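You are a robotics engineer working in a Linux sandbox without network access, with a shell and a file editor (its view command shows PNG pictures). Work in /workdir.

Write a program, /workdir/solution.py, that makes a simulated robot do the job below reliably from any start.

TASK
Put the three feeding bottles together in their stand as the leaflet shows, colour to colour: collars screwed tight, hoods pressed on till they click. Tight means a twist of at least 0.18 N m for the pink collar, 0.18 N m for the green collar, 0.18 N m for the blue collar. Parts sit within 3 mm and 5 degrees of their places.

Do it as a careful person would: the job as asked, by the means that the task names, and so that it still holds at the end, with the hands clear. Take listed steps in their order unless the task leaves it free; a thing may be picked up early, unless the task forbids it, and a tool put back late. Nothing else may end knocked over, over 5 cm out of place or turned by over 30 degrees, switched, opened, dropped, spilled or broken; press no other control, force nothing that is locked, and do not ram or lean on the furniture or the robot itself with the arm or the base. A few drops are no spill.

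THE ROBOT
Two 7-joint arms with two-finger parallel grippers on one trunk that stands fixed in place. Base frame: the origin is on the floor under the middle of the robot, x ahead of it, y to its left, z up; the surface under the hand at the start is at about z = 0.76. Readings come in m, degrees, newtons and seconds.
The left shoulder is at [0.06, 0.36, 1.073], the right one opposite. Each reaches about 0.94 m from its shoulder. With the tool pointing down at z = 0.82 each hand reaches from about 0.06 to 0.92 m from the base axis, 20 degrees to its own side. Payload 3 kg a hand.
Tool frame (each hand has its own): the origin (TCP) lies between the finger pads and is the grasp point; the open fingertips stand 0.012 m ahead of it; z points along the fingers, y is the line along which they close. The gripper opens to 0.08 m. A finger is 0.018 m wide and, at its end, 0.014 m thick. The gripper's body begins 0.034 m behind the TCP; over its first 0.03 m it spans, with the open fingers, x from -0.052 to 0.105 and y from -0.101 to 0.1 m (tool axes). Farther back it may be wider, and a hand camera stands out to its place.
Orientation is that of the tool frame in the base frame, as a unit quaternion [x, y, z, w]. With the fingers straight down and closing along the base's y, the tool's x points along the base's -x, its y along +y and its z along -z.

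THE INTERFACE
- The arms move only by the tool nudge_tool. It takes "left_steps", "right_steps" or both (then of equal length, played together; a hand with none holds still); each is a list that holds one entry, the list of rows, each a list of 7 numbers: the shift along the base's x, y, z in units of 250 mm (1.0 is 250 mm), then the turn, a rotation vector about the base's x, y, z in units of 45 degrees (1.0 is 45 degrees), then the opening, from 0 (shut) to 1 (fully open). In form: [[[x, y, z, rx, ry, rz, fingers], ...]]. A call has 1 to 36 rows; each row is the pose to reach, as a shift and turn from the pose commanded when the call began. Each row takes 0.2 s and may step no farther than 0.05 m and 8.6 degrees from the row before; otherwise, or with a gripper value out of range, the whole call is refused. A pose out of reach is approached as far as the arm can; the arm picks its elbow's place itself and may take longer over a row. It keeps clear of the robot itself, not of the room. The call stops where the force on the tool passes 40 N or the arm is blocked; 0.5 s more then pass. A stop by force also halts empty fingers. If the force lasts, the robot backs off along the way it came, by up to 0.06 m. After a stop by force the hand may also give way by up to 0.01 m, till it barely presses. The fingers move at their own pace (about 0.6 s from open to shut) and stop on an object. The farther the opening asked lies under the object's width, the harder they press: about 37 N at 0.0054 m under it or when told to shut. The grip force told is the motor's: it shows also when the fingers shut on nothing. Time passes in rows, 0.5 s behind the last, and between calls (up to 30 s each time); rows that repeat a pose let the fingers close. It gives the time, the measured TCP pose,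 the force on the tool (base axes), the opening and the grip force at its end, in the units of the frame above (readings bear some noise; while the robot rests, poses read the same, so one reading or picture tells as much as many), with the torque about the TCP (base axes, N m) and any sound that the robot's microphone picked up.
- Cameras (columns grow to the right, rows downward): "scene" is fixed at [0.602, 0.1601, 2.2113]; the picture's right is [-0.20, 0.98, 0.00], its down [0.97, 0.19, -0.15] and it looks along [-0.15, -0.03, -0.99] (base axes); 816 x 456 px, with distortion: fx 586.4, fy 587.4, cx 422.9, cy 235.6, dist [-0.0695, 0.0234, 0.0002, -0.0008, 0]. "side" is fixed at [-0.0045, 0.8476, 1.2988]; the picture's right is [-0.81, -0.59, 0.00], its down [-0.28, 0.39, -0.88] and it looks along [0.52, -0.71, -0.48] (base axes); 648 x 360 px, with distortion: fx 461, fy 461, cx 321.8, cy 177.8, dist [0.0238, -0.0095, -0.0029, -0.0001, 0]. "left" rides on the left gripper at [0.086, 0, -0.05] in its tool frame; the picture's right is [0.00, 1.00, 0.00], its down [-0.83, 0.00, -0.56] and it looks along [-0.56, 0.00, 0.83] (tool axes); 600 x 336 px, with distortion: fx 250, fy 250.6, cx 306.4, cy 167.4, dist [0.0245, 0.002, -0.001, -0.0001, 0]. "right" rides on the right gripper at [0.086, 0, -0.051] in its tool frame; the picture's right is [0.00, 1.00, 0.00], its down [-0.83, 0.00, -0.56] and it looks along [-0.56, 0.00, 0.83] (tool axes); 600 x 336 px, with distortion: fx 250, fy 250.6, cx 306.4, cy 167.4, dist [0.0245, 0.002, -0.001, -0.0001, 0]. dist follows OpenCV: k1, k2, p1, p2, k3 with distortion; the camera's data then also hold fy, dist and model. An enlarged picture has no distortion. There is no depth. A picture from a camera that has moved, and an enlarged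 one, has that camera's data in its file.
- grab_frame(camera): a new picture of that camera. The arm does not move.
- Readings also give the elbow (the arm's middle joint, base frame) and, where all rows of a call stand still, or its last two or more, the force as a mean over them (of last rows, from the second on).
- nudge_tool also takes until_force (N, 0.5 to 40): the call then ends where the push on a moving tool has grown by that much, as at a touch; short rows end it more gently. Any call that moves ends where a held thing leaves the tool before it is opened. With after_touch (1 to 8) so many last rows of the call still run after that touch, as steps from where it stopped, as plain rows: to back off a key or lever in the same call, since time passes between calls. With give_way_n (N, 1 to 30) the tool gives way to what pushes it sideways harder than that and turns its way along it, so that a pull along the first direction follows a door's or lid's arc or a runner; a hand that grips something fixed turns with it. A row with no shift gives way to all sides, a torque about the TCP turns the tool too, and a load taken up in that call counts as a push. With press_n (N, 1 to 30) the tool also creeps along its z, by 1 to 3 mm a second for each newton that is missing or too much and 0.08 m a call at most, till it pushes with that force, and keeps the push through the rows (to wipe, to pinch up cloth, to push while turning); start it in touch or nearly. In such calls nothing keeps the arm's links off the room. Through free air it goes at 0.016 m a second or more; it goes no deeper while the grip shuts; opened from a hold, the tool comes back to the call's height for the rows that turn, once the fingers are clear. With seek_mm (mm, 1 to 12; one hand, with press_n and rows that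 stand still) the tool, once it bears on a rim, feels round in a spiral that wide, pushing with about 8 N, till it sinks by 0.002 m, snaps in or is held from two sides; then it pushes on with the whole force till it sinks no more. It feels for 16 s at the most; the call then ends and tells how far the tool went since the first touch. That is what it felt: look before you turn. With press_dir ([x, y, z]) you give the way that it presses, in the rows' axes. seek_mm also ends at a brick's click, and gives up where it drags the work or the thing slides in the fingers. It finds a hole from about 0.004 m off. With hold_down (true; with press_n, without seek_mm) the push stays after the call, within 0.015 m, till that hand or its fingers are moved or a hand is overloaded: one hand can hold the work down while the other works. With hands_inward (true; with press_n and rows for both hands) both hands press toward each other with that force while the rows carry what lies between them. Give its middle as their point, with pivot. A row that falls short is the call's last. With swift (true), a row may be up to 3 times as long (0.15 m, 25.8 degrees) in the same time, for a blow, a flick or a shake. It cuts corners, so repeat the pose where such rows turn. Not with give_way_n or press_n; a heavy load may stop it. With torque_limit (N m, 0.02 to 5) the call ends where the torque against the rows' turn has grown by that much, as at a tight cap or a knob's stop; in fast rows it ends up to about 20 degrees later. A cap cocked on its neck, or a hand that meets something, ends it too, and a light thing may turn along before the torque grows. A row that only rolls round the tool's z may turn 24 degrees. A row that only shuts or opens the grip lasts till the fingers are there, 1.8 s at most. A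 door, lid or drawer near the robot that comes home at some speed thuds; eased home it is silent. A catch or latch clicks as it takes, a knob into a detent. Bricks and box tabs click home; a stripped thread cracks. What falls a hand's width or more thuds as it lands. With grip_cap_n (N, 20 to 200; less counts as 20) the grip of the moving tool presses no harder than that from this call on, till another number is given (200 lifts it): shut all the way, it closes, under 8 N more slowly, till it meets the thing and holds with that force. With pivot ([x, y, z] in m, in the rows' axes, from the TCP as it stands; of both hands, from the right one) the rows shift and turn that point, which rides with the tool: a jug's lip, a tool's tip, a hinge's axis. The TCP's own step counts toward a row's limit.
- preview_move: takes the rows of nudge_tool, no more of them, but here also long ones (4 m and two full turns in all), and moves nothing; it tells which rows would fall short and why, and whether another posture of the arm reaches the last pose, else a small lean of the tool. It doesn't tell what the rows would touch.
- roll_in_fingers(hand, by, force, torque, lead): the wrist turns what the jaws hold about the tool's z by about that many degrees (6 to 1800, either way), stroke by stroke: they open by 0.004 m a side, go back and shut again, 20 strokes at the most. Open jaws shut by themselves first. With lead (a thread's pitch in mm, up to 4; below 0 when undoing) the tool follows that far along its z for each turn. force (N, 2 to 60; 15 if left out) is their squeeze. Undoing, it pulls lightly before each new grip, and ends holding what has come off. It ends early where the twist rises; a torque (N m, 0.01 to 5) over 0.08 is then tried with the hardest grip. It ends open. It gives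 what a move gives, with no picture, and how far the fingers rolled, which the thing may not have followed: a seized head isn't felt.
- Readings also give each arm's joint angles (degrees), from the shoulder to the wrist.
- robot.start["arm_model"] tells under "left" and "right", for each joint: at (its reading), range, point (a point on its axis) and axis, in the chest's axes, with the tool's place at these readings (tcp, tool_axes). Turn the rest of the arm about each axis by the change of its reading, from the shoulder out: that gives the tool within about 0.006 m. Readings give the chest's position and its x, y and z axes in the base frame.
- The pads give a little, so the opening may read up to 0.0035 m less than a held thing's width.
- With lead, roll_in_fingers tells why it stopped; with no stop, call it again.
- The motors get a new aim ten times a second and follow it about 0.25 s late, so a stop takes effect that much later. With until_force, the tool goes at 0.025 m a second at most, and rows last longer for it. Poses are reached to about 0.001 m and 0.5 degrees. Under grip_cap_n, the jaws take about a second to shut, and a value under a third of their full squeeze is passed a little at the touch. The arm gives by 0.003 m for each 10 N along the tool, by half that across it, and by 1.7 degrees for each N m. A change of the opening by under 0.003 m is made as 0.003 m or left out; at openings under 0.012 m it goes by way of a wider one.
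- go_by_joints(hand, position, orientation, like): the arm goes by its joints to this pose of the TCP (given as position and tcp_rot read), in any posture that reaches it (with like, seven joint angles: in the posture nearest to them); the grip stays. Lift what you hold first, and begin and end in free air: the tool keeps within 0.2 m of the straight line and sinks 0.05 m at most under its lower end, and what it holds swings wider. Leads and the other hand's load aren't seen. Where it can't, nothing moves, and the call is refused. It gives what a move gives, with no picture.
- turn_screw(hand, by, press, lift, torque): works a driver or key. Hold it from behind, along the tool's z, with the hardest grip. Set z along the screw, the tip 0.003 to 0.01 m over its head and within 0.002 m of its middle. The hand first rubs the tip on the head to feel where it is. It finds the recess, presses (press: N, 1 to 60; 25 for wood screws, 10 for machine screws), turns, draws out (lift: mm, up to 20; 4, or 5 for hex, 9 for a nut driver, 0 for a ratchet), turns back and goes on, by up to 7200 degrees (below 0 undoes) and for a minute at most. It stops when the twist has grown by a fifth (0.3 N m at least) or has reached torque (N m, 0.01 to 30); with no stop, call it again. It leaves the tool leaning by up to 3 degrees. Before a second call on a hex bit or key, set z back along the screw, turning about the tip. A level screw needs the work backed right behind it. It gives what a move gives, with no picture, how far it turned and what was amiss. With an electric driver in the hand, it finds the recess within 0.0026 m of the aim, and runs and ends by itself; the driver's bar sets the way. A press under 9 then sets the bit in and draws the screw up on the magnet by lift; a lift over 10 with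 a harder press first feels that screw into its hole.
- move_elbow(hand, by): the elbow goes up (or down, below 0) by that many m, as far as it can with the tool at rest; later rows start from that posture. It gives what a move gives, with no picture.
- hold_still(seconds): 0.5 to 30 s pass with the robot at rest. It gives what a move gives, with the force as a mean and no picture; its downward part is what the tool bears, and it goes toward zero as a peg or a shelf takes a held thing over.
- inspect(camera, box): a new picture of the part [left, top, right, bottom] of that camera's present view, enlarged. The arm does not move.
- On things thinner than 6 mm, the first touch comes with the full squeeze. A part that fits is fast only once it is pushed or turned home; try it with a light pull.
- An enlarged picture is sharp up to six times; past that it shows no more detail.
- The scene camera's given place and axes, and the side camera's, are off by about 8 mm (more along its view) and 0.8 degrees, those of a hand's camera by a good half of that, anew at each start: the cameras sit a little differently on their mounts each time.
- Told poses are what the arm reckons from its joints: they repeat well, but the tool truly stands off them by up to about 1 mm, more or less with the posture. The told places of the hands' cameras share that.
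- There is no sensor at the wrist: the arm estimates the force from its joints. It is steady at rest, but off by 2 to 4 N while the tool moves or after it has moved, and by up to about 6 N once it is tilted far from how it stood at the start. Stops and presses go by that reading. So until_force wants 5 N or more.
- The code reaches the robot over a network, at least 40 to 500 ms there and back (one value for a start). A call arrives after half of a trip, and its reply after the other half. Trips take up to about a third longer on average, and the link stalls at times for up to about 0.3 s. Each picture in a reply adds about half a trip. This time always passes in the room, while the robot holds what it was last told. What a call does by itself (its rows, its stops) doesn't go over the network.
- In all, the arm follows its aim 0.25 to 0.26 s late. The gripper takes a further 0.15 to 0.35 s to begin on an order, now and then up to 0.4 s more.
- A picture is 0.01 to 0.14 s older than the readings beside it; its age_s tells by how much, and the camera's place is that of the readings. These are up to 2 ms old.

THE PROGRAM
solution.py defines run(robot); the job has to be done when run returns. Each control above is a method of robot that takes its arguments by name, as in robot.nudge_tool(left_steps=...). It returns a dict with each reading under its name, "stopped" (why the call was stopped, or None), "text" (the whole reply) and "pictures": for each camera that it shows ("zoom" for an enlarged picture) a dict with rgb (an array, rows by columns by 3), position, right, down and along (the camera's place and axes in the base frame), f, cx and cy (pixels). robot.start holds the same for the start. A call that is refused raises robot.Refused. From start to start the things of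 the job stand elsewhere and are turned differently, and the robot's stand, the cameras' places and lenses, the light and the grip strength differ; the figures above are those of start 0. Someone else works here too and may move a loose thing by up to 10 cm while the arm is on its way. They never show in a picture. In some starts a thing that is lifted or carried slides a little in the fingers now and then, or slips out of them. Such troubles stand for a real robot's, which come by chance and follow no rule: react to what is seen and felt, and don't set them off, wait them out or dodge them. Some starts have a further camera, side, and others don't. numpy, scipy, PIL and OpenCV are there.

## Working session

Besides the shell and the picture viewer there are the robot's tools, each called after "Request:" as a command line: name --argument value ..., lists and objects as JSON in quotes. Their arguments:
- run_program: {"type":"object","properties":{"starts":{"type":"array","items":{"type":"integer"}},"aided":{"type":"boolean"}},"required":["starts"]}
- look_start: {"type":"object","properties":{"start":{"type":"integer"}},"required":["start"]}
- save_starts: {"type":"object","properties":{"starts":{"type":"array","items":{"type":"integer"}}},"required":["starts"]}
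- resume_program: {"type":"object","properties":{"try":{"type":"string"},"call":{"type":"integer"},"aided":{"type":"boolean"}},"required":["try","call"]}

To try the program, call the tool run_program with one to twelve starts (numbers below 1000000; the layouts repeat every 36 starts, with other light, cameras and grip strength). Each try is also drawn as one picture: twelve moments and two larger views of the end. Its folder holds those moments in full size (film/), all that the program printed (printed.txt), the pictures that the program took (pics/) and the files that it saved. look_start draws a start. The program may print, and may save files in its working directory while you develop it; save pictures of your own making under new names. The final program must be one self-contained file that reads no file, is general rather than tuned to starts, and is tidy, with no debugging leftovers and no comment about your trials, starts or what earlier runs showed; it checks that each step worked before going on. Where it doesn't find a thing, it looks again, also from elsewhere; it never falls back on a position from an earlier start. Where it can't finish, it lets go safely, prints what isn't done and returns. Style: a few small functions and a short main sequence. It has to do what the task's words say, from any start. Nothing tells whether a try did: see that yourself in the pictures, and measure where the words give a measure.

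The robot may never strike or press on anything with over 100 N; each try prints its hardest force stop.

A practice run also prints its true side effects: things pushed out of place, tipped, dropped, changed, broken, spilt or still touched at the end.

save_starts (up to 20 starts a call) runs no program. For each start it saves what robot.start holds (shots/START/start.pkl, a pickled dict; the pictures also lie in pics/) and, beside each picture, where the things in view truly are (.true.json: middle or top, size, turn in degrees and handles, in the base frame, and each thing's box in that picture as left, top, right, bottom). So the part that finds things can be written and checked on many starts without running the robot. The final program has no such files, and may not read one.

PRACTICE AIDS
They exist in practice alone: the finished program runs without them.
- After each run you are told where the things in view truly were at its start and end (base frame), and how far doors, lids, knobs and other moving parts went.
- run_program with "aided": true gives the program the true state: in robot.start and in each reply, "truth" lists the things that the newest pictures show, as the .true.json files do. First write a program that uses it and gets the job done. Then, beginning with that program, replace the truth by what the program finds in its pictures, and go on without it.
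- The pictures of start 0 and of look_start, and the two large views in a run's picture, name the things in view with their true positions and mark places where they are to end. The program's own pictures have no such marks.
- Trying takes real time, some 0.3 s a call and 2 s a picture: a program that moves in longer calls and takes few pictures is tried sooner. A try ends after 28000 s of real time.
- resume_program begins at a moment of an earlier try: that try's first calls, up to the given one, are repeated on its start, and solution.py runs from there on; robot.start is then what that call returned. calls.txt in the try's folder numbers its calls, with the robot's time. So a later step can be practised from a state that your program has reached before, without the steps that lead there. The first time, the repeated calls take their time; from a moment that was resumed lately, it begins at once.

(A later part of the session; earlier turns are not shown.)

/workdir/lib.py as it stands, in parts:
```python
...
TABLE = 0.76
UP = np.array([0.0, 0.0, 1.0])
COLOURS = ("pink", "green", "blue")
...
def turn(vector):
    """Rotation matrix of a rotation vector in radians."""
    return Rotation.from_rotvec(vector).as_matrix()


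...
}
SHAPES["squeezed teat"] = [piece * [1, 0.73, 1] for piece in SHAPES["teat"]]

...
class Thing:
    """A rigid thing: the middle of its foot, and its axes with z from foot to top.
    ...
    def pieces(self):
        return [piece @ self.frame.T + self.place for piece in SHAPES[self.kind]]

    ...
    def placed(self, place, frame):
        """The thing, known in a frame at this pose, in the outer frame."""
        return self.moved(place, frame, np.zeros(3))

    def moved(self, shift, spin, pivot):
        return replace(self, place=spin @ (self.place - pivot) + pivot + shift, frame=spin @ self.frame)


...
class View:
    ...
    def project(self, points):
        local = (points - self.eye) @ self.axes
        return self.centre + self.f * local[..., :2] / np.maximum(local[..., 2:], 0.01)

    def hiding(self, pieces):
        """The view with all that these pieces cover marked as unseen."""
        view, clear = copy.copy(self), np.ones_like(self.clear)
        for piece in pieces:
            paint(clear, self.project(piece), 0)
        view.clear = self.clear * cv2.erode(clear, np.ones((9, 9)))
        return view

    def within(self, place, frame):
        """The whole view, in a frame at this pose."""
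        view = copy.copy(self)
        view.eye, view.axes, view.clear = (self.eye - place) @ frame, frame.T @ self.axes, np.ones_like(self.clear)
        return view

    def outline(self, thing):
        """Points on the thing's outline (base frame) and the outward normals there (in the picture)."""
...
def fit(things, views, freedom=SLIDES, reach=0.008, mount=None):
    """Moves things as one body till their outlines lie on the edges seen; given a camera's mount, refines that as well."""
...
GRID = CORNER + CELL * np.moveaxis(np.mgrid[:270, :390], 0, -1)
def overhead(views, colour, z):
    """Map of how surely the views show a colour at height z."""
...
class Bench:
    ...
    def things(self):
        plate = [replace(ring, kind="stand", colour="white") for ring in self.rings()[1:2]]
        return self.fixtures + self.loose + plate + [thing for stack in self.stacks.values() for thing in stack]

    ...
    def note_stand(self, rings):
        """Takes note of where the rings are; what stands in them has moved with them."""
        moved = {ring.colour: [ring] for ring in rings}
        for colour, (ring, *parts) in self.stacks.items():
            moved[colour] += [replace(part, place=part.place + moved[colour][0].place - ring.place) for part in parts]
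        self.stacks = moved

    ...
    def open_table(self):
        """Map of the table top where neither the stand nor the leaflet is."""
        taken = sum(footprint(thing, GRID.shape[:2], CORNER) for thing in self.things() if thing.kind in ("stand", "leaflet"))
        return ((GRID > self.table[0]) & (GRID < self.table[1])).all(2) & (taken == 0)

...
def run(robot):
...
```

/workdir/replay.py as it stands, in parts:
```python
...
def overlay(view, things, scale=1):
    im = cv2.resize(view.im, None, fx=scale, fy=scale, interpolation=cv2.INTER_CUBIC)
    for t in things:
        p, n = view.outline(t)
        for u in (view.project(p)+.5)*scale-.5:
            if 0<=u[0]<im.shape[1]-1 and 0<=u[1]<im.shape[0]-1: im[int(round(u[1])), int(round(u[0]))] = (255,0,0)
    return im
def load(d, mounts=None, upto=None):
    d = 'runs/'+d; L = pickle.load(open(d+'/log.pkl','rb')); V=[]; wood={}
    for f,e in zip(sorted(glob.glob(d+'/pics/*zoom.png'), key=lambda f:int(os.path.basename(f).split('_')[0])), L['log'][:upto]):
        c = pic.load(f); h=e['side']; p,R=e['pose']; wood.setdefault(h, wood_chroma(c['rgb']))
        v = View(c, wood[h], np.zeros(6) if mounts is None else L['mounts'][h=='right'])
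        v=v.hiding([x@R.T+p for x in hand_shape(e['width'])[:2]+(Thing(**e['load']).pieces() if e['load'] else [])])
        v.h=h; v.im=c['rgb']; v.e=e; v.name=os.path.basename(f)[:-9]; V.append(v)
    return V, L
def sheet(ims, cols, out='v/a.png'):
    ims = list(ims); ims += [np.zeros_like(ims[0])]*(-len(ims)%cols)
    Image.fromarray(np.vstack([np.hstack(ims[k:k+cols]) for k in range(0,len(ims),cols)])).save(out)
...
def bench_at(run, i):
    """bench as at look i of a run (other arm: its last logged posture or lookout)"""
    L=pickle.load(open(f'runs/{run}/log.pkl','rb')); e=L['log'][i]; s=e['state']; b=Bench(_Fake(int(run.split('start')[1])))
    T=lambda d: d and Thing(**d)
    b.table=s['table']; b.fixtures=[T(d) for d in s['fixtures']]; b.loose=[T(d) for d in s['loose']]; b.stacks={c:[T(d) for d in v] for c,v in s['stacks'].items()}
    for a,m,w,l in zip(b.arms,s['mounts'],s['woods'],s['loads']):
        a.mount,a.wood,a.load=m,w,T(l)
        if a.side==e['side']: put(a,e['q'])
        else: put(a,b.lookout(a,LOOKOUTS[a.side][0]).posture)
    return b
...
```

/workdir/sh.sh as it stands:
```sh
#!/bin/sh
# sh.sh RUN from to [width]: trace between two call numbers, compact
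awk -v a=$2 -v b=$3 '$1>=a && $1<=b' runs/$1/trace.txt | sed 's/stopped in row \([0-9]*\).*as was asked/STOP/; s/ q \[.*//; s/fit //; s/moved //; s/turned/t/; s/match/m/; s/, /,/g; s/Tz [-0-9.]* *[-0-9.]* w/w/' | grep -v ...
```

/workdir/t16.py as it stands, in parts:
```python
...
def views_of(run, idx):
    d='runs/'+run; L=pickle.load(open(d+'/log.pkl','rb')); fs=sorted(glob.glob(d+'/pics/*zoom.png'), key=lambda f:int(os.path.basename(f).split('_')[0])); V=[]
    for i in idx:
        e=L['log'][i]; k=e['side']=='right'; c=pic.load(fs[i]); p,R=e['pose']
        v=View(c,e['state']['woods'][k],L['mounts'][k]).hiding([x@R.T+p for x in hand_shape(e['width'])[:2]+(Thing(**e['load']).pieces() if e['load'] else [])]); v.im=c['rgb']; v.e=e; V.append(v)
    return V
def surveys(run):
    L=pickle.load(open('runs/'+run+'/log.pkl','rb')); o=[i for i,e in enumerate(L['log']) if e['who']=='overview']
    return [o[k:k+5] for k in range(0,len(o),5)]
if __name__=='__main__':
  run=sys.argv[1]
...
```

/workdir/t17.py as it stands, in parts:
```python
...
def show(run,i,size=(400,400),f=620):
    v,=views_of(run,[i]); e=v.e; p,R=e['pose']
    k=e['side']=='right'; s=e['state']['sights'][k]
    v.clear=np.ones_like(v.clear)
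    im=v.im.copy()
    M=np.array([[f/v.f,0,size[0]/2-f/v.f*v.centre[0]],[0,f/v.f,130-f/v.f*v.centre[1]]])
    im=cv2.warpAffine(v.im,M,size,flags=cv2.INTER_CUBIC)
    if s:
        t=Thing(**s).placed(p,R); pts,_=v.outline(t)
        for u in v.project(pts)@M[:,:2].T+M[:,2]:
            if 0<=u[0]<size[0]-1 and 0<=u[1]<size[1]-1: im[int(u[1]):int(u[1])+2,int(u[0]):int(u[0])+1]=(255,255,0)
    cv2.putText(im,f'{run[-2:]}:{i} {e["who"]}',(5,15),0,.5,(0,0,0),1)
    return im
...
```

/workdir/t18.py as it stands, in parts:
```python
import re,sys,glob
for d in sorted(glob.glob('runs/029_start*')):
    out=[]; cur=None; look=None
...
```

```bash
cd /workdir && cat > t19.py <<'E'
# MOVED alarms: show the view with the strange cells
from t16 import *
def alarms(run):
    out=[]; look=None
    for l in open(f'runs/{run}/trace.txt'):
        m=re.search(r'look (\d+) (\w+) confirm',l)
        if m: look=int(m[1])
        if '!!' in l and 'has moved' in l: out.append(look)
    return out
def show(run,i):
    v,=views_of(run,[i]); b=bench_at(run,i); p=v.e['pose'][0]
    rest=v.hiding([piece for thing in b.things() for piece in thing.pieces()])
    near=cv2.erode(np.uint8(b.open_table()),np.ones((11,11)))*(np.linalg.norm(GRID-p[:2],axis=2)<.22)
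    im=overlay(v,b.things()); txt=''
    for c in (*COLOURS,'purple','amber'):
        s=cv2.blur(np.float32(near*overhead([rest],c,TABLE)),(5,5))>.3
        if s.any(): txt+=f' {c}{s.sum()}'
        for u in v.project(np.c_[GRID[s],np.full(s.sum(),TABLE)]): cv2.circle(im,(int(u[0]),int(u[1])),1,(0,255,0),-1)
    cv2.putText(im,f'{run[-2:]}:{i}'+txt,(5,15),0,.55,(255,255,255),2)
    return im
if __name__=='__main__':
    sheet([show('029_start'+a.split(':')[0],alarms('029_start'+a.split(':')[0])[int(a.split(':')[1])]) for a in sys.argv[1:]],3)
E
python3 t19.py 36:0 36:1 38:0 38:2 38:8 39:0 40:0 41:0 42:0 42:5 44:0 44:3
```

```text
(no output)
```

View /workdir/v/a.png

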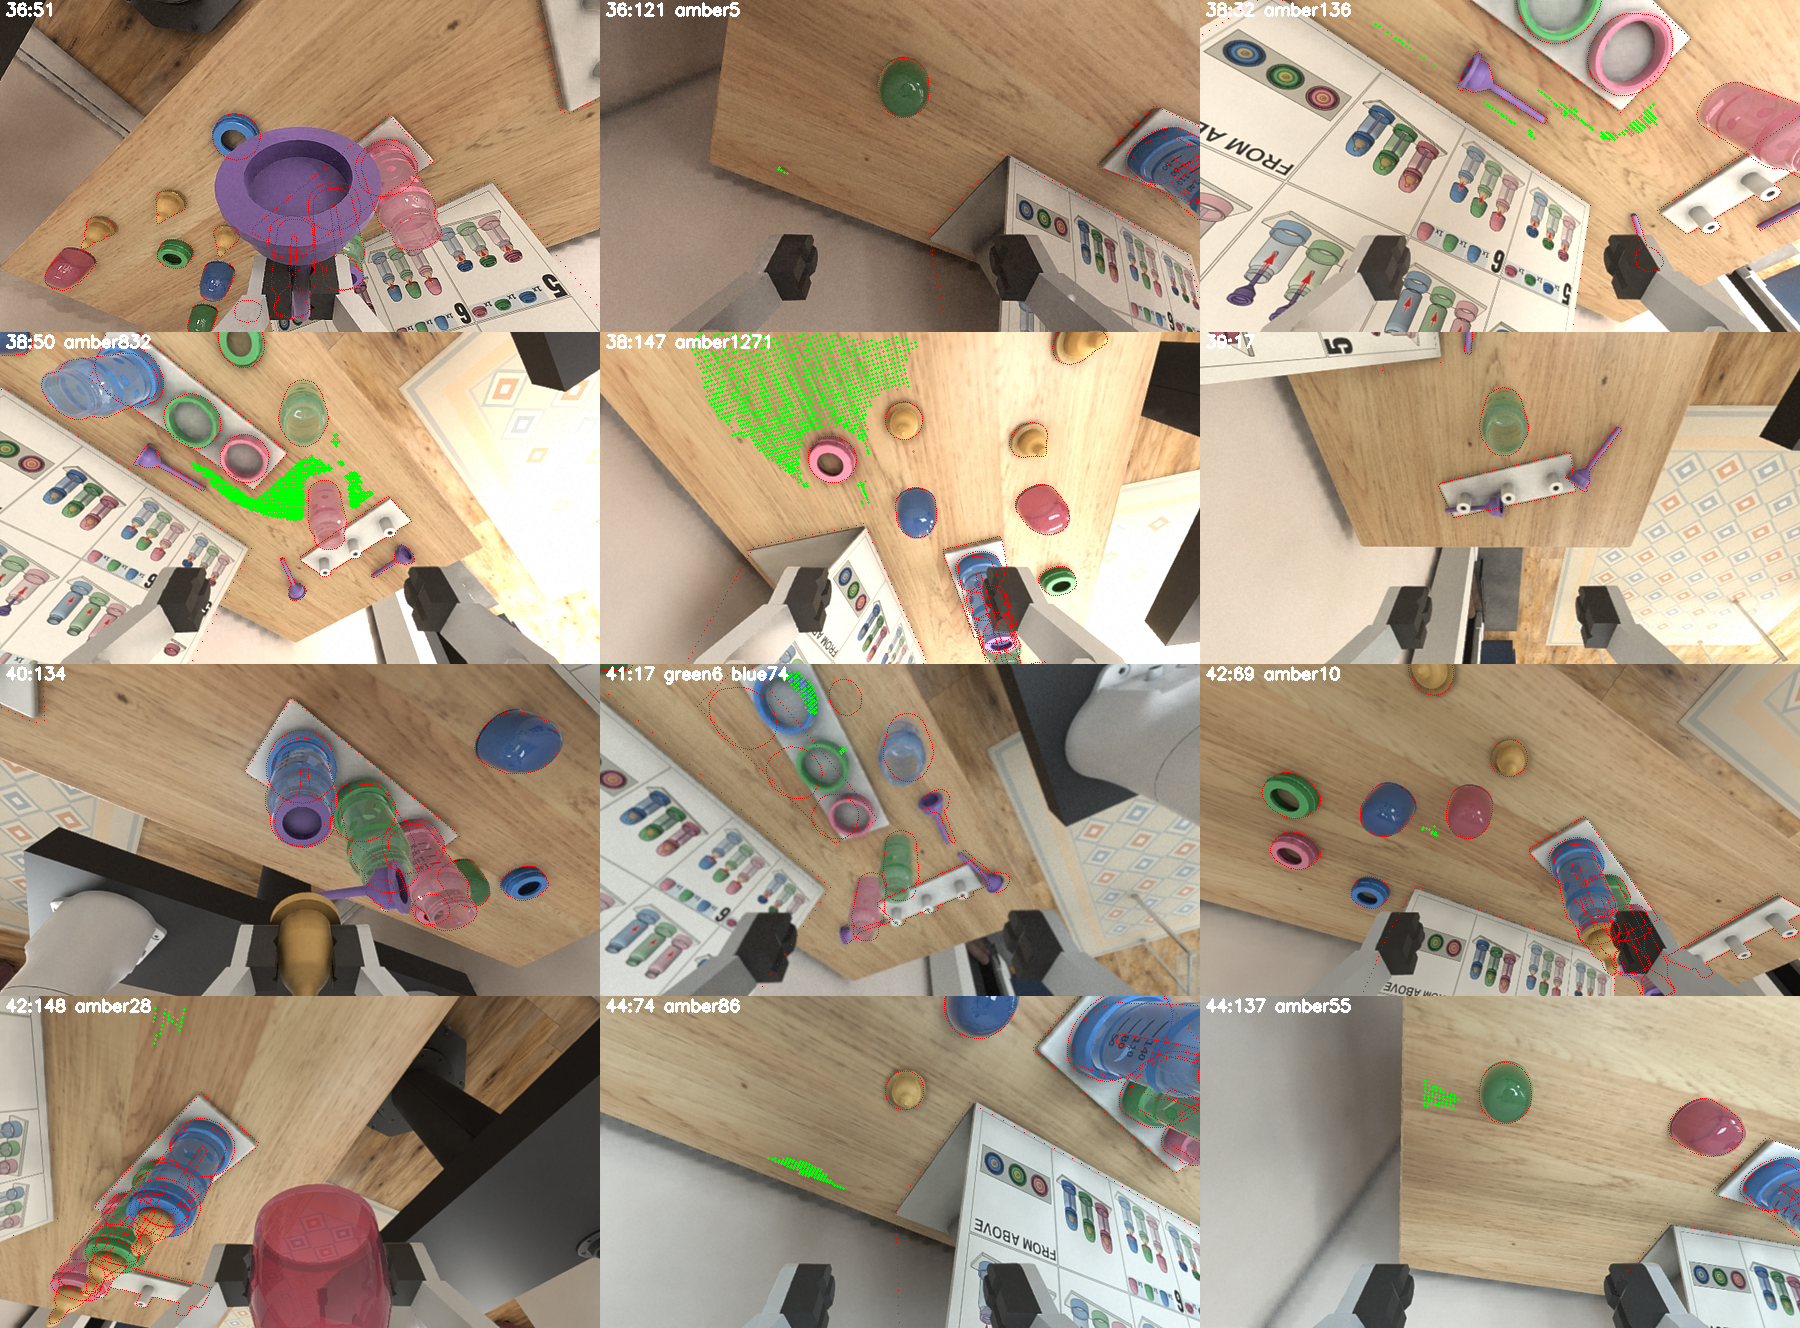

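```bash
cd /workdir && echo 38; ./sh.sh 029_start38 25 33 170; echo 39;  ./sh.sh 029_start39 97 104 170; ./sh.sh 029_start39 120 128 170; ./sh.sh 029_start39 316 325 170; echo 40; ./sh.sh 029_start40 132 172 170; grep -n "look .* pick" runs/029_start3[89]/trace.txt runs/029_start40/trace.txt | awk '{print substr($1,15,2), $2,$5}' | tr '\n' ';'
```

```text
38
25 calibrate blue ring [0.6,-1.1,0.0] t 0.0 m 0.99 [0.5724,0.0583,0.781]
25 calibrate blue ring [-0.0,-0.0,0.0] t 0.0 m 0.99 [0.5723,0.0583,0.781]
25 == make_room
25 == pick left tube cost 3.8 open 0.054
28 l jaws [0.6613,0.1612,0.9798] F [-0.6,-3.1,-2.3] w 0.054 
29 l pick [0.6606,0.1608,0.8347] F [-0.5,-0.6,-0.2] w 0.054 
30 pick tube [0.2,-0.5,-1.0] t 0.7 m 1.00 [0.6611,0.1672,0.7729]
31 l pick [0.6618,0.1605,0.8193] F [-1.0,-0.3,-1.1] w 0.054 
32 l pick [0.6621,0.1602,0.8018] F [-0.9,-0.3,-0.1] w 0.0539 STOP; the c
32 !! the fingers met something at the tube
32 == recover
33 l withdraw [0.6613,0.1596,0.8314] F [0.8,-1.4,-0.2] w 0.054 
39
98 verify pink bottle [-0.4,0.3,-0.0] t 0.0 m 0.67 [0.4783,0.241,0.827]
98 == add tube blue
98 == pick left tube cost 2.9 open 0.054
101 l jaws [0.6639,0.2582,0.9813] F [0.6,1.2,-4.8] w 0.0546 
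102 l pick [0.664,0.257,0.8367] F [-0.8,-2.0,-3.5] w 0.0546 
103 pick tube [-5.1,3.1,0.1] t 3.2 m 0.15 [0.7011,0.2888,0.7679]
103 !! the tube is not seen where it was
103 == recover
104 l withdraw [0.6488,0.2468,0.8599] F [0.9,0.3,-2.0] w 0.0546 
120 l pick [0.664,0.2581,0.8369] F [1.4,0.0,-2.6] w 0.0546 
121 pick tube [-5.1,4.1,0.0] t 4.2 m 0.15 [0.7014,0.2885,0.7679]
121 !! the tube is not seen where it was
121 == recover
122 l withdraw [0.6485,0.248,0.8602] F [-0.2,0.7,-4.9] w 0.0546 
123 l rise [0.6481,0.2479,0.9607] F [1.1,1.3,-3.8] w 0.0546 
317 survey blue bottle [-0.8,0.8,0.0] t 0.0 m 0.55 [0.4504,0.0726,0.827]
317 survey flange [-0.9,0.1,0.0] t 0.0 m 0.99 [0.4638,0.1577,0.8855]
317 survey pink bottle [-0.6,-0.9,0.0] t 0.0 m 0.44 [0.4778,0.2409,0.827]
317 == add tube pink
317 == pick left tube cost 5.1 open 0.054
320 l jaws [0.6741,0.2989,0.9786] F [1.9,1.5,-3.0] w 0.0538 
321 l pick [0.6738,0.2976,0.8339] F [2.4,1.1,-4.5] w 0.0538 
322 pick tube [0.2,-0.8,-0.9] t 1.6 m 0.89 [0.6756,0.3044,0.772]
323 l pick [0.6745,0.2981,0.8179] F [0.4,0.6,-2.9] w 0.0538 
324 l pick [0.6754,0.2982,0.7998] F [2.1,0.1,-3.5] w 0.0538 STOP; the c
324 !! the fingers met something at the tube
324 == recover
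325 l withdraw [0.6744,0.2981,0.8302] F [-0.7,0.1,-4.6] w 0.0538 
40
132 l jaws [0.4613,0.3317,0.9851] F [0.4,0.0,-0.2] w 0.0537 
133 l pick [0.4602,0.331,0.8391] F [0.1,-0.3,0.8] w 0.0537 
134 pick tube [-1.1,0.9,-0.1] t 0.3 m 0.98 [0.4277,0.3709,0.7731]
135 l pick [0.4604,0.3324,0.8251] F [0.6,0.0,0.3] w 0.0537 
136 l pick [0.4605,0.3334,0.784] F [0.1,-0.4,0.3] w 0.0537 
137 l jaws [0.4604,0.3334,0.784] F [0.1,-0.4,0.4] w 0.0374 
138 slip tube [-0.2,-0.5,-0.5] t 0.5 m 0.92 [-0.0002,-0.0005,0.0505]
139 l rise [0.4604,0.3335,0.9846] F [-0.6,-0.6,1.3] w 0.0371 
139 == line_up left green
141 slip tube [17.9,0.5,3.0] t 2.9 m 0.35 [0.0179,0.0005,0.054]
142 l line_up [0.4923,0.12,1.0098] F [0.7,-0.2,1.4] w 0.0371 
143 note_top green bottle [0.0,0.0,0.0] t 0.0 m 0.00 [0.4745,0.125,0.827]
143 slip tube [17.5,-0.5,3.5] t 5.1 m 0.51 [0.0175,-0.0005,0.0545]
144 l line_up [0.5059,0.1174,1.0093] F [0.1,-0.2,0.9] w 0.0371 
145 note_top green bottle [3.7,-2.1,0.0] t 0.0 m 0.98 [0.4783,0.1229,0.827]
145 slip tube [-3.3,-0.5,-1.4] t 8.4 m 0.51 [-0.0033,-0.0005,0.0496]
146 l line_up [0.4978,0.1172,1.0151] F [0.6,0.3,1.1] w 0.0371 
147 note_top green bottle [-0.2,0.0,-0.0] t 0.0 m 1.00 [0.4781,0.1229,0.827]
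147 slip tube [-1.5,-0.1,-0.5] t 1.4 m 0.50 [-0.0015,-0.0001,0.0505]
148 l line_up [0.4986,0.1181,0.9968] F [0.8,0.6,1.3] w 0.0371 
148 == lower left
149 l touch [0.4985,0.1172,0.9024] F [0.4,0.0,2.7] w 0.0367 
150 l jaws [0.4985,0.1172,0.9023] F [0.8,-0.4,0.7] w 0.0537 
151 l rise [0.4978,0.1171,0.982] F [0.8,-0.4,0.8] w 0.0537 
151 == verify left green
153 verify flange [-5.5,2.6,-0.0] t 0.0 m 0.57 [0.4726,0.1256,0.8855]
153 !! the tube does not sit right on the green bottle
153 == recover
154 l withdraw [0.4782,0.1228,0.9974] F [0.7,0.8,-1.6] w 0.0537 
155 l rise [0.4779,0.1232,1.0971] F [0.8,1.0,0.1] w 0.0537 
166 survey pink bottle [0.1,1.2,0.0] t 0.0 m 0.53 [0.4647,0.04,0.827]
166 survey green bottle [-4.2,2.6,0.0] t 0.0 m 0.35 [0.4739,0.1246,0.827]
166 survey flange [-1.5,1.3,0.0] t 0.0 m 0.95 [0.4859,0.2088,0.8855]
166 == add tube green
166 == pick left tube cost 1.9 open 0.054
169 l jaws [0.6094,0.3056,0.9826] F [0.3,0.3,-0.3] w 0.0537 
170 l pick [0.6085,0.3054,0.8379] F [0.5,-0.2,0.1] w 0.0537 
171 pick tube [-4.4,1.7,1.2] t 2.8 m 0.15 [0.6414,0.3401,0.7669]
171 !! the tube is not seen where it was
171 == recover
172 l withdraw [0.5995,0.2969,0.8647] F [0.2,0.9,-0.2] w 0.0537 
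38 30 12;38 50 19;38 70 26;38 105 39;38 152 57;38 229 86;38 263 98;38 283 104;38 304 110;38 324 116;38 348 124;38 367 130;38 433 154;38 530 192;38 582 212;38 634 232;38 686 250;38 720 261;38 995 285;39 30 12;39 63 24;39 83 30;39 103 36;39 121 43;39 139 50;39 157 57;39 175 64;39 193 71;39 211 78;39 230 84;39 250 90;39 268 97;39 286 104;39 304 111;39 322 118;39 342 125;39 375 138;39 395 144;39 486 151;40 30 12;40 51 18;40 73 24;40 94 30;40 115 36;40 134 42;40 171 55;40 189 62;40 207 69;40 225 76;40 243 83;40 261 90;40 279 97;40 297 104;40 315 111;40 333 118;40 351 125;40 371 132;
```

```bash
cd /workdir && cat > t20.py <<'E'
# looks with the bench's things overlaid: t20.py cols RUN:idx ...
from t16 import *
def show(run,i,W=600,H=400):
    v,=views_of(run,[i]); b=bench_at(run,i); e=v.e
    k=min(W/v.im.shape[1],H/v.im.shape[0]); im=cv2.resize(v.im,None,fx=k,fy=k,interpolation=cv2.INTER_CUBIC)
    T=[(t,(255,0,0)) for t in b.things()]+[(Thing(**e['state']['loads'][e['side']=='right']).placed(*e['pose']),(0,255,0))]*bool(e['load']) if e['load'] else [(t,(255,0,0)) for t in b.things()]
    for t,col in T:
        for u in (v.project(v.outline(t)[0])+.5)*k-.5:
            if 0<=u[0]<im.shape[1]-1 and 0<=u[1]<im.shape[0]-1: im[int(round(u[1])),int(round(u[0]))]=col
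    out=np.zeros((H,W,3),np.uint8); out[:im.shape[0],:im.shape[1]]=im[:H,:W]
    cv2.putText(out,f'{run[-3:]}:{i} {e["who"]} c{e["call"]}',(5,15),0,.55,(255,255,255),2)
    return out
def runname(a,base=os.environ.get('R','029')): return f'{base}_start'+a if 'start' not in a else a
if __name__=='__main__':
    sheet([show(runname(a.split(':')[0]),int(a.split(':')[1])) for a in sys.argv[2:]],int(sys.argv[1]))
E
python3 t20.py 3 38:11 38:12 39:35 39:36 39:118 40:55 40:42 40:43 40:44
```

```text
(no output)
```

View /workdir/v/a.png

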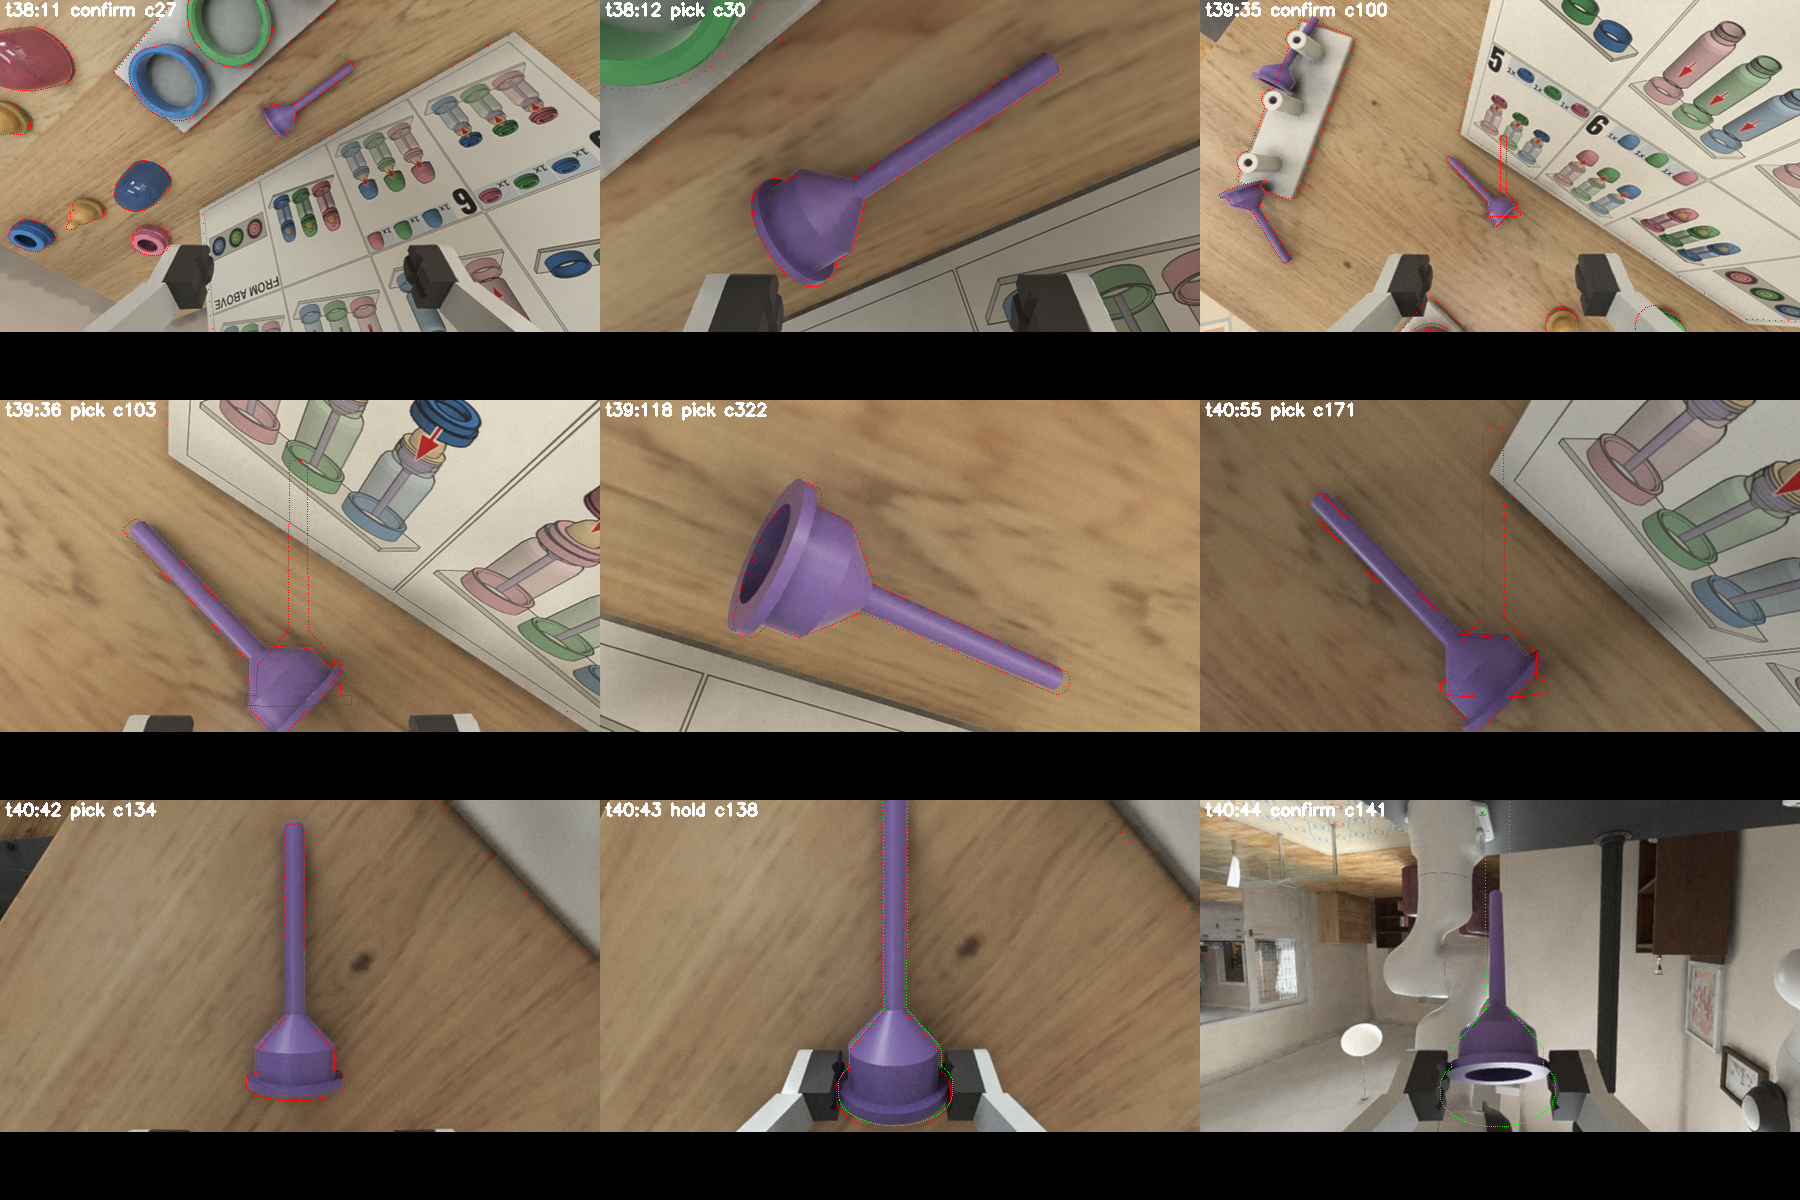

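```bash
cd /workdir && cat > t21.py <<'E'
# wide multi-start in-hand fit relative to the pose at "hold"
from t16 import *
def episodes(run):
    L=pickle.load(open(f'runs/{run}/log.pkl','rb'))['log']; out=[]; cur={}
    for i,e in enumerate(L):
        if e['who']=='hold': cur[e['side']]=[i]; out.append(cur[e['side']])
        elif e['load'] and e['side'] in cur and e['who']!='overview': cur[e['side']].append(i)
    return L,out
def wide(v,base):
    p,R=v.e['pose']; u=v.within(p,R); res=[]
    model=replace(base,kind='squeezed teat') if base.kind=='teat' else base
    g=R.T@-UP*[1,0,1]
    for d in (0,.006,.012,.018):
        for a in (0,-12,12):
            t=model.moved(d*g,turn(np.radians([0,a,0])),np.zeros(3))
            res+=fit([t],[u],(.005,.001,.005,0,.1,0),.008)
    return max(res,key=lambda t:t.match)
if __name__=='__main__':
  for run in sys.argv[2:]:
    run='029_start'+run; L,E=episodes(run)
    for ep in E:
        base=Thing(**L[ep[0]]['load'])
        if base.kind not in sys.argv[1].split(',') or len(ep)<2: continue
        V=views_of(run,ep[:3]); F=[wide(v,base) for v in V]; line=f'{run[-2:]}:{ep[0]} {base.kind} w{L[ep[0]]["width"]*1000:.0f} m{F[0].match:.2f}'; big=False
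        for v,f in zip(V[1:],F[1:]):
            S=f.frame@F[0].frame.T; d=S@(-F[0].place)+f.place; a=np.degrees(Rotation.from_matrix(S).as_rotvec()[1]); g=v.e['pose'][1].T@-UP
            line+=f' | d({d[0]*1000:.1f},{d[2]*1000:.1f}) {a:.1f}° g({g[0]:.1f},{g[2]:.1f}) m{f.match:.2f}'; big|=np.linalg.norm(d)>.0022 or abs(a)>2.5
        print(line) if big else print('.',end='')
E
(python3 t21.py tube,collar,hood 36 37 38 39 40 41 > a1.txt &  python3 t21.py tube,collar,hood 42 43 44 45 46 47 > a2.txt; wait); cat a1.txt a2.txt
```

```text
...36:49 tube w7 m0.91 | d(0.0,0.6) -2.0° g(0.0,1.0) m0.77 | d(0.8,0.7) -4.7° g(0.0,1.0) m0.73
.....36:142 hood w52 m0.88 | d(1.2,1.0) -3.1° g(-0.0,1.0) m1.00 | d(1.3,1.2) -4.0° g(0.0,1.0) m0.98
.37:31 tube w38 m0.83 | d(1.3,0.2) -1.2° g(0.9,0.5) m0.86 | d(1.6,0.0) -1.9° g(0.9,0.5) m0.87
37:37 tube w7 m0.94 | d(0.7,-0.4) -4.7° g(-0.0,1.0) m0.97 | d(0.0,-0.6) -7.3° g(-0.0,1.0) m0.92
.....37:177 hood w53 m0.72 | d(1.5,-2.9) -1.8° g(-0.0,1.0) m0.93 | d(1.7,-3.0) -2.1° g(-0.0,1.0) m0.90
37:183 hood w53 m0.91 | d(0.6,-0.9) -10.5° g(0.3,1.0) m0.67 | d(-1.2,1.6) -8.1° g(0.1,1.0) m0.73
.38:111 tube w37 m0.99 | d(0.3,-0.0) 3.5° g(-0.9,0.5) m0.89 | d(-1.1,0.7) 0.3° g(-0.9,0.5) m0.99
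38:125 tube w7 m0.99 | d(0.4,0.2) 2.2° g(-0.3,0.9) m0.99 | d(1.1,0.4) 2.7° g(-0.3,0.9) m1.00
.....39:79 tube w7 m0.90 | d(2.5,2.3) 5.5° g(0.0,1.0) m0.84 | d(2.8,2.0) 6.2° g(0.0,1.0) m0.82
..39:152 hood w52 m0.64 | d(-0.4,2.8) 2.0° g(-0.0,1.0) m1.00 | d(-1.1,2.9) 2.5° g(-0.2,1.0) m0.94
.40:37 tube w7 m0.88 | d(0.6,1.2) 2.4° g(-0.3,0.9) m0.88 | d(-0.7,2.1) 6.0° g(-0.3,0.9) m0.83
40:43 tube w37 m0.92 | d(-23.8,27.5) 1.8° g(0.9,0.5) m0.53 | d(-22.8,25.1) -2.4° g(0.8,0.5) m0.53
41:185 tube w7 m0.85 | d(1.1,2.0) 3.1° g(0.0,1.0) m0.87 | d(0.7,1.7) 2.7° g(0.0,1.0) m0.86
41:215 tube w37 m0.52 | d(2.5,-1.2) -1.7° g(0.8,0.6) m0.50 | d(2.6,-1.4) -2.3° g(0.7,0.7) m0.51
42:31 tube w37 m0.96 | d(2.6,-2.3) -2.1° g(0.6,0.8) m0.97 | d(2.0,-2.2) -1.9° g(0.6,0.8) m0.95
42:38 tube w7 m0.82 | d(2.0,0.8) 4.6° g(-0.0,1.0) m0.88
.42:53 tube w7 m0.80 | d(0.2,0.1) -0.6° g(-0.0,1.0) m0.81 | d(0.8,0.8) -3.5° g(-0.0,1.0) m0.76
......42:189 hood w53 m0.81 | d(-0.6,0.1) 3.3° g(-0.0,1.0) m0.98 | d(-1.3,1.3) 4.6° g(0.0,1.0) m0.94
...43:89 tube w37 m0.91 | d(1.2,-2.0) -1.0° g(0.9,0.3) m0.85 | d(-1.6,1.6) -0.4° g(0.9,0.3) m0.88
....44:39 tube w7 m0.88 | d(2.6,-0.9) 0.0° g(0.0,1.0) m0.83 | d(1.2,-0.7) 0.4° g(0.0,1.0) m0.80
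44:45 tube w37 m0.94 | d(1.4,1.5) 0.4° g(0.7,0.7) m0.93 | d(1.8,1.4) -0.1° g(0.7,0.7) m0.91
.44:57 tube w37 m0.92 | d(2.0,0.2) -0.1° g(0.7,0.7) m0.94 | d(1.9,0.7) -0.2° g(0.7,0.7) m0.92
44:64 tube w7 m0.66 | d(-0.5,1.2) -1.0° g(0.0,1.0) m0.73 | d(-1.4,1.7) -2.9° g(-0.0,1.0) m0.75
44:70 tube w37 m0.94 | d(2.2,0.1) -0.3° g(0.7,0.8) m0.94 | d(2.3,0.1) -0.7° g(0.6,0.8) m0.92
...44:133 hood w52 m0.82 | d(1.1,-2.2) -0.7° g(-0.0,1.0) m1.00 | d(1.0,-2.0) -0.3° g(-0.0,1.0) m0.99
.44:157 hood w52 m0.73 | d(-0.7,2.2) 1.3° g(0.3,1.0) m0.98 | d(-1.1,1.3) 1.3° g(0.3,1.0) m0.98
..46:44 tube w37 m0.88 | d(-2.0,-1.1) 11.2° g(-0.9,0.4) m0.88 | d(-1.6,-0.4) 1.2° g(-0.9,0.4) m0.98
..........
```

```bash
cd /workdir && grep -A8 "look 43 " runs/029_start40/trace.txt | cut -c1-200; python3 t20.py 3 40:44 40:45 40:46 40:47 41:215 41:216
```

```text
 138  244.7 look 43 left hold
 138  244.7    fit slip tube moved [-0.2, -0.5, -0.5] turned 0.5 match 0.92 [-0.0002, -0.0005, 0.0505]
 139  247.1   l rise  [0.4604, 0.3335, 0.9846] F [-0.6, -0.6, 1.3] Tz -0.22  w 0.0371  q [10, -10, 0, 141, -16, 65, -31]
 139  247.1 == line_up left green
 140  252.1   l go  [0.4776, 0.1241, 1.0702] F [0.5, -0.6, 0.8] Tz -0.3  w 0.0371  q [22, 28, 3, 84, 10, 127, -168]
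 141  252.1 look 44 left confirm
 141  252.1    fit slip tube moved [17.9, 0.5, 3.0] turned 2.9 match 0.35 [0.0179, 0.0005, 0.054]
 142  253.7   l line_up  [0.4923, 0.12, 1.0098] F [0.7, -0.2, 1.4] Tz -0.11  w 0.0371  q [22, 32, 3, 85, 8, 119, -169]
 143  253.7 look 45 left line_up
```

View /workdir/v/a.png

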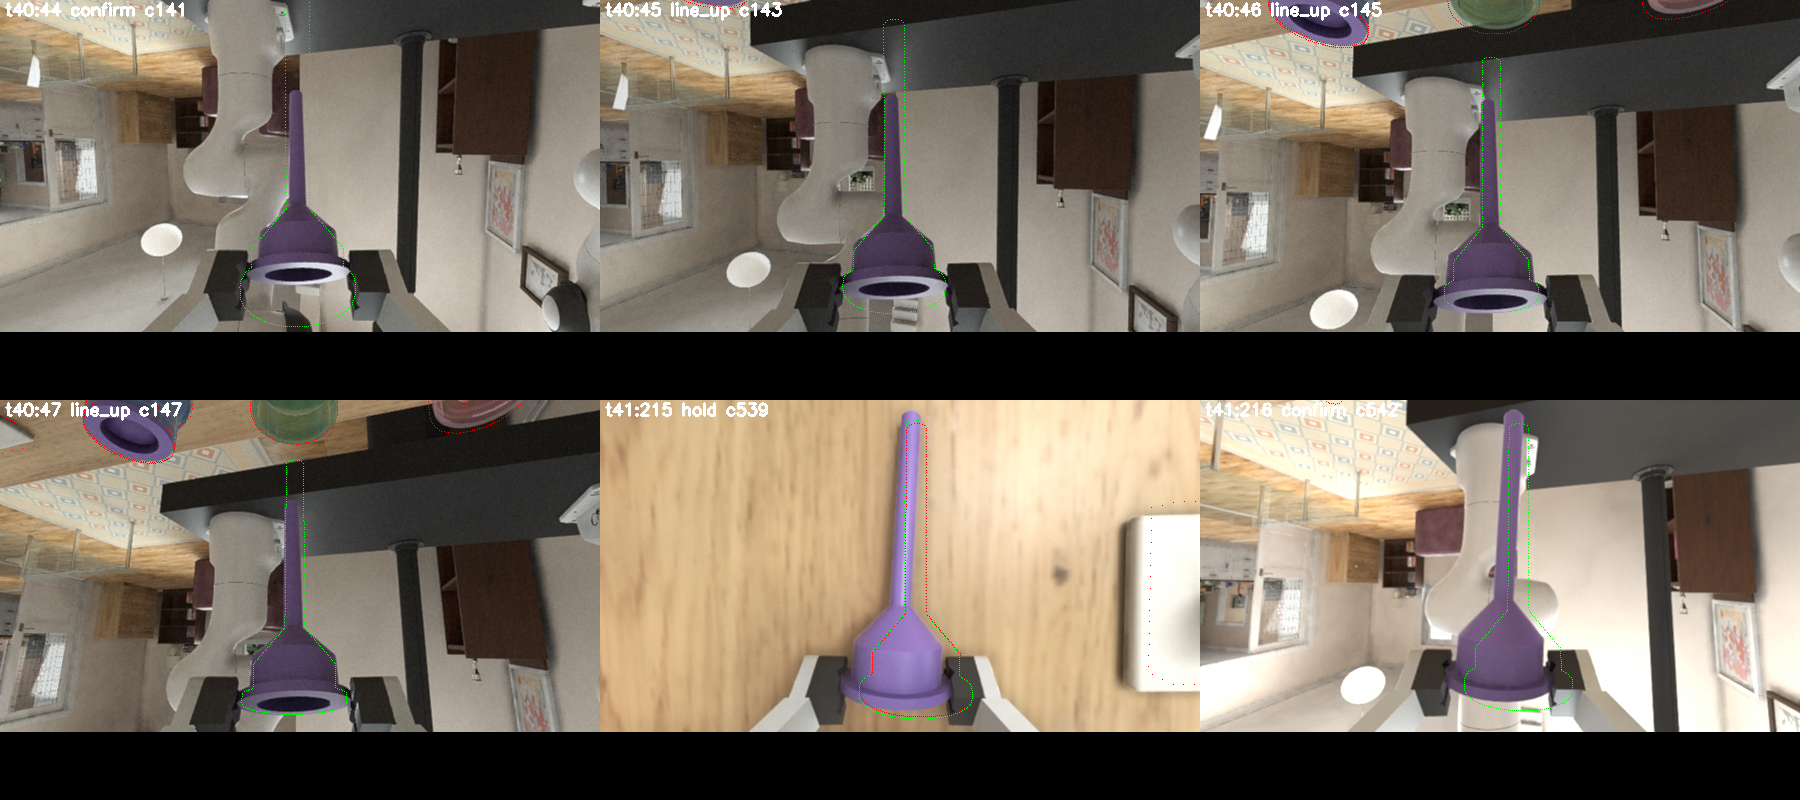

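```bash
cd /workdir && for s in 36 37 38 39 40 41 42 43 44 45 46 47; do echo -n "$s "; grep "fit calibrate" runs/029_start$s/trace.txt | awk '{printf "%s ", $(NF-3)}'; python3 -c "
import pickle,numpy as np
L=pickle.load(open('runs/029_start$s/log.pkl','rb')); print([(m*1000).round().astype(int).tolist() for m in L['mounts']])"; done; python3 t20.py 3 41:0 41:1 41:3 41:5 41:6 41:7 41:8 41:9 41:10
```

```text
36 0.97 0.97 0.99 0.99 [[1, -4, -5, 4, 1, 7], [2, 4, -1, -8, -8, -2]]
37 0.97 0.97 0.99 0.99 [[2, -2, -5, -1, 1, 14], [4, 4, -4, -6, -3, 3]]
38 0.99 0.98 0.99 0.99 [[-2, 0, -6, 8, 4, 0], [-1, 5, -5, 6, 5, -1]]
39 0.96 0.96 0.99 1.00 [[0, -5, -8, -1, 5, 2], [4, 3, 6, -2, -5, -3]]
40 0.98 0.98 0.99 0.99 [[1, 0, 3, -2, 4, 1], [0, -6, -4, -3, -1, 2]]
41 0.56 0.56 0.26 0.26 [[-4, -2, -1, 6, -6, -6], [-6, 2, 1, 5, 8, 2]]
42 0.97 0.97 1.00 0.99 [[3, 1, -5, 2, 7, 5], [-4, -2, -7, -8, -4, 5]]
43 0.97 0.97 0.99 0.99 [[1, 3, 3, 0, 7, -1], [-5, 4, 6, -5, -4, 0]]
44 0.99 0.99 0.99 0.99 [[-3, -1, 3, -4, -5, 0], [0, -3, 7, 8, -7, 3]]
45 0.98 0.98 0.99 0.99 [[-1, 1, -8, -2, 0, -2], [3, -4, -7, 3, -4, 6]]
46 0.98 0.98 0.97 0.98 [[1, -2, 1, -3, -6, 4], [-4, 2, 1, 2, -3, -2]]
47 0.96 0.96 0.98 0.98 [[0, -6, -4, -8, 0, -1], [1, 1, 0, -1, 6, 3]]
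```

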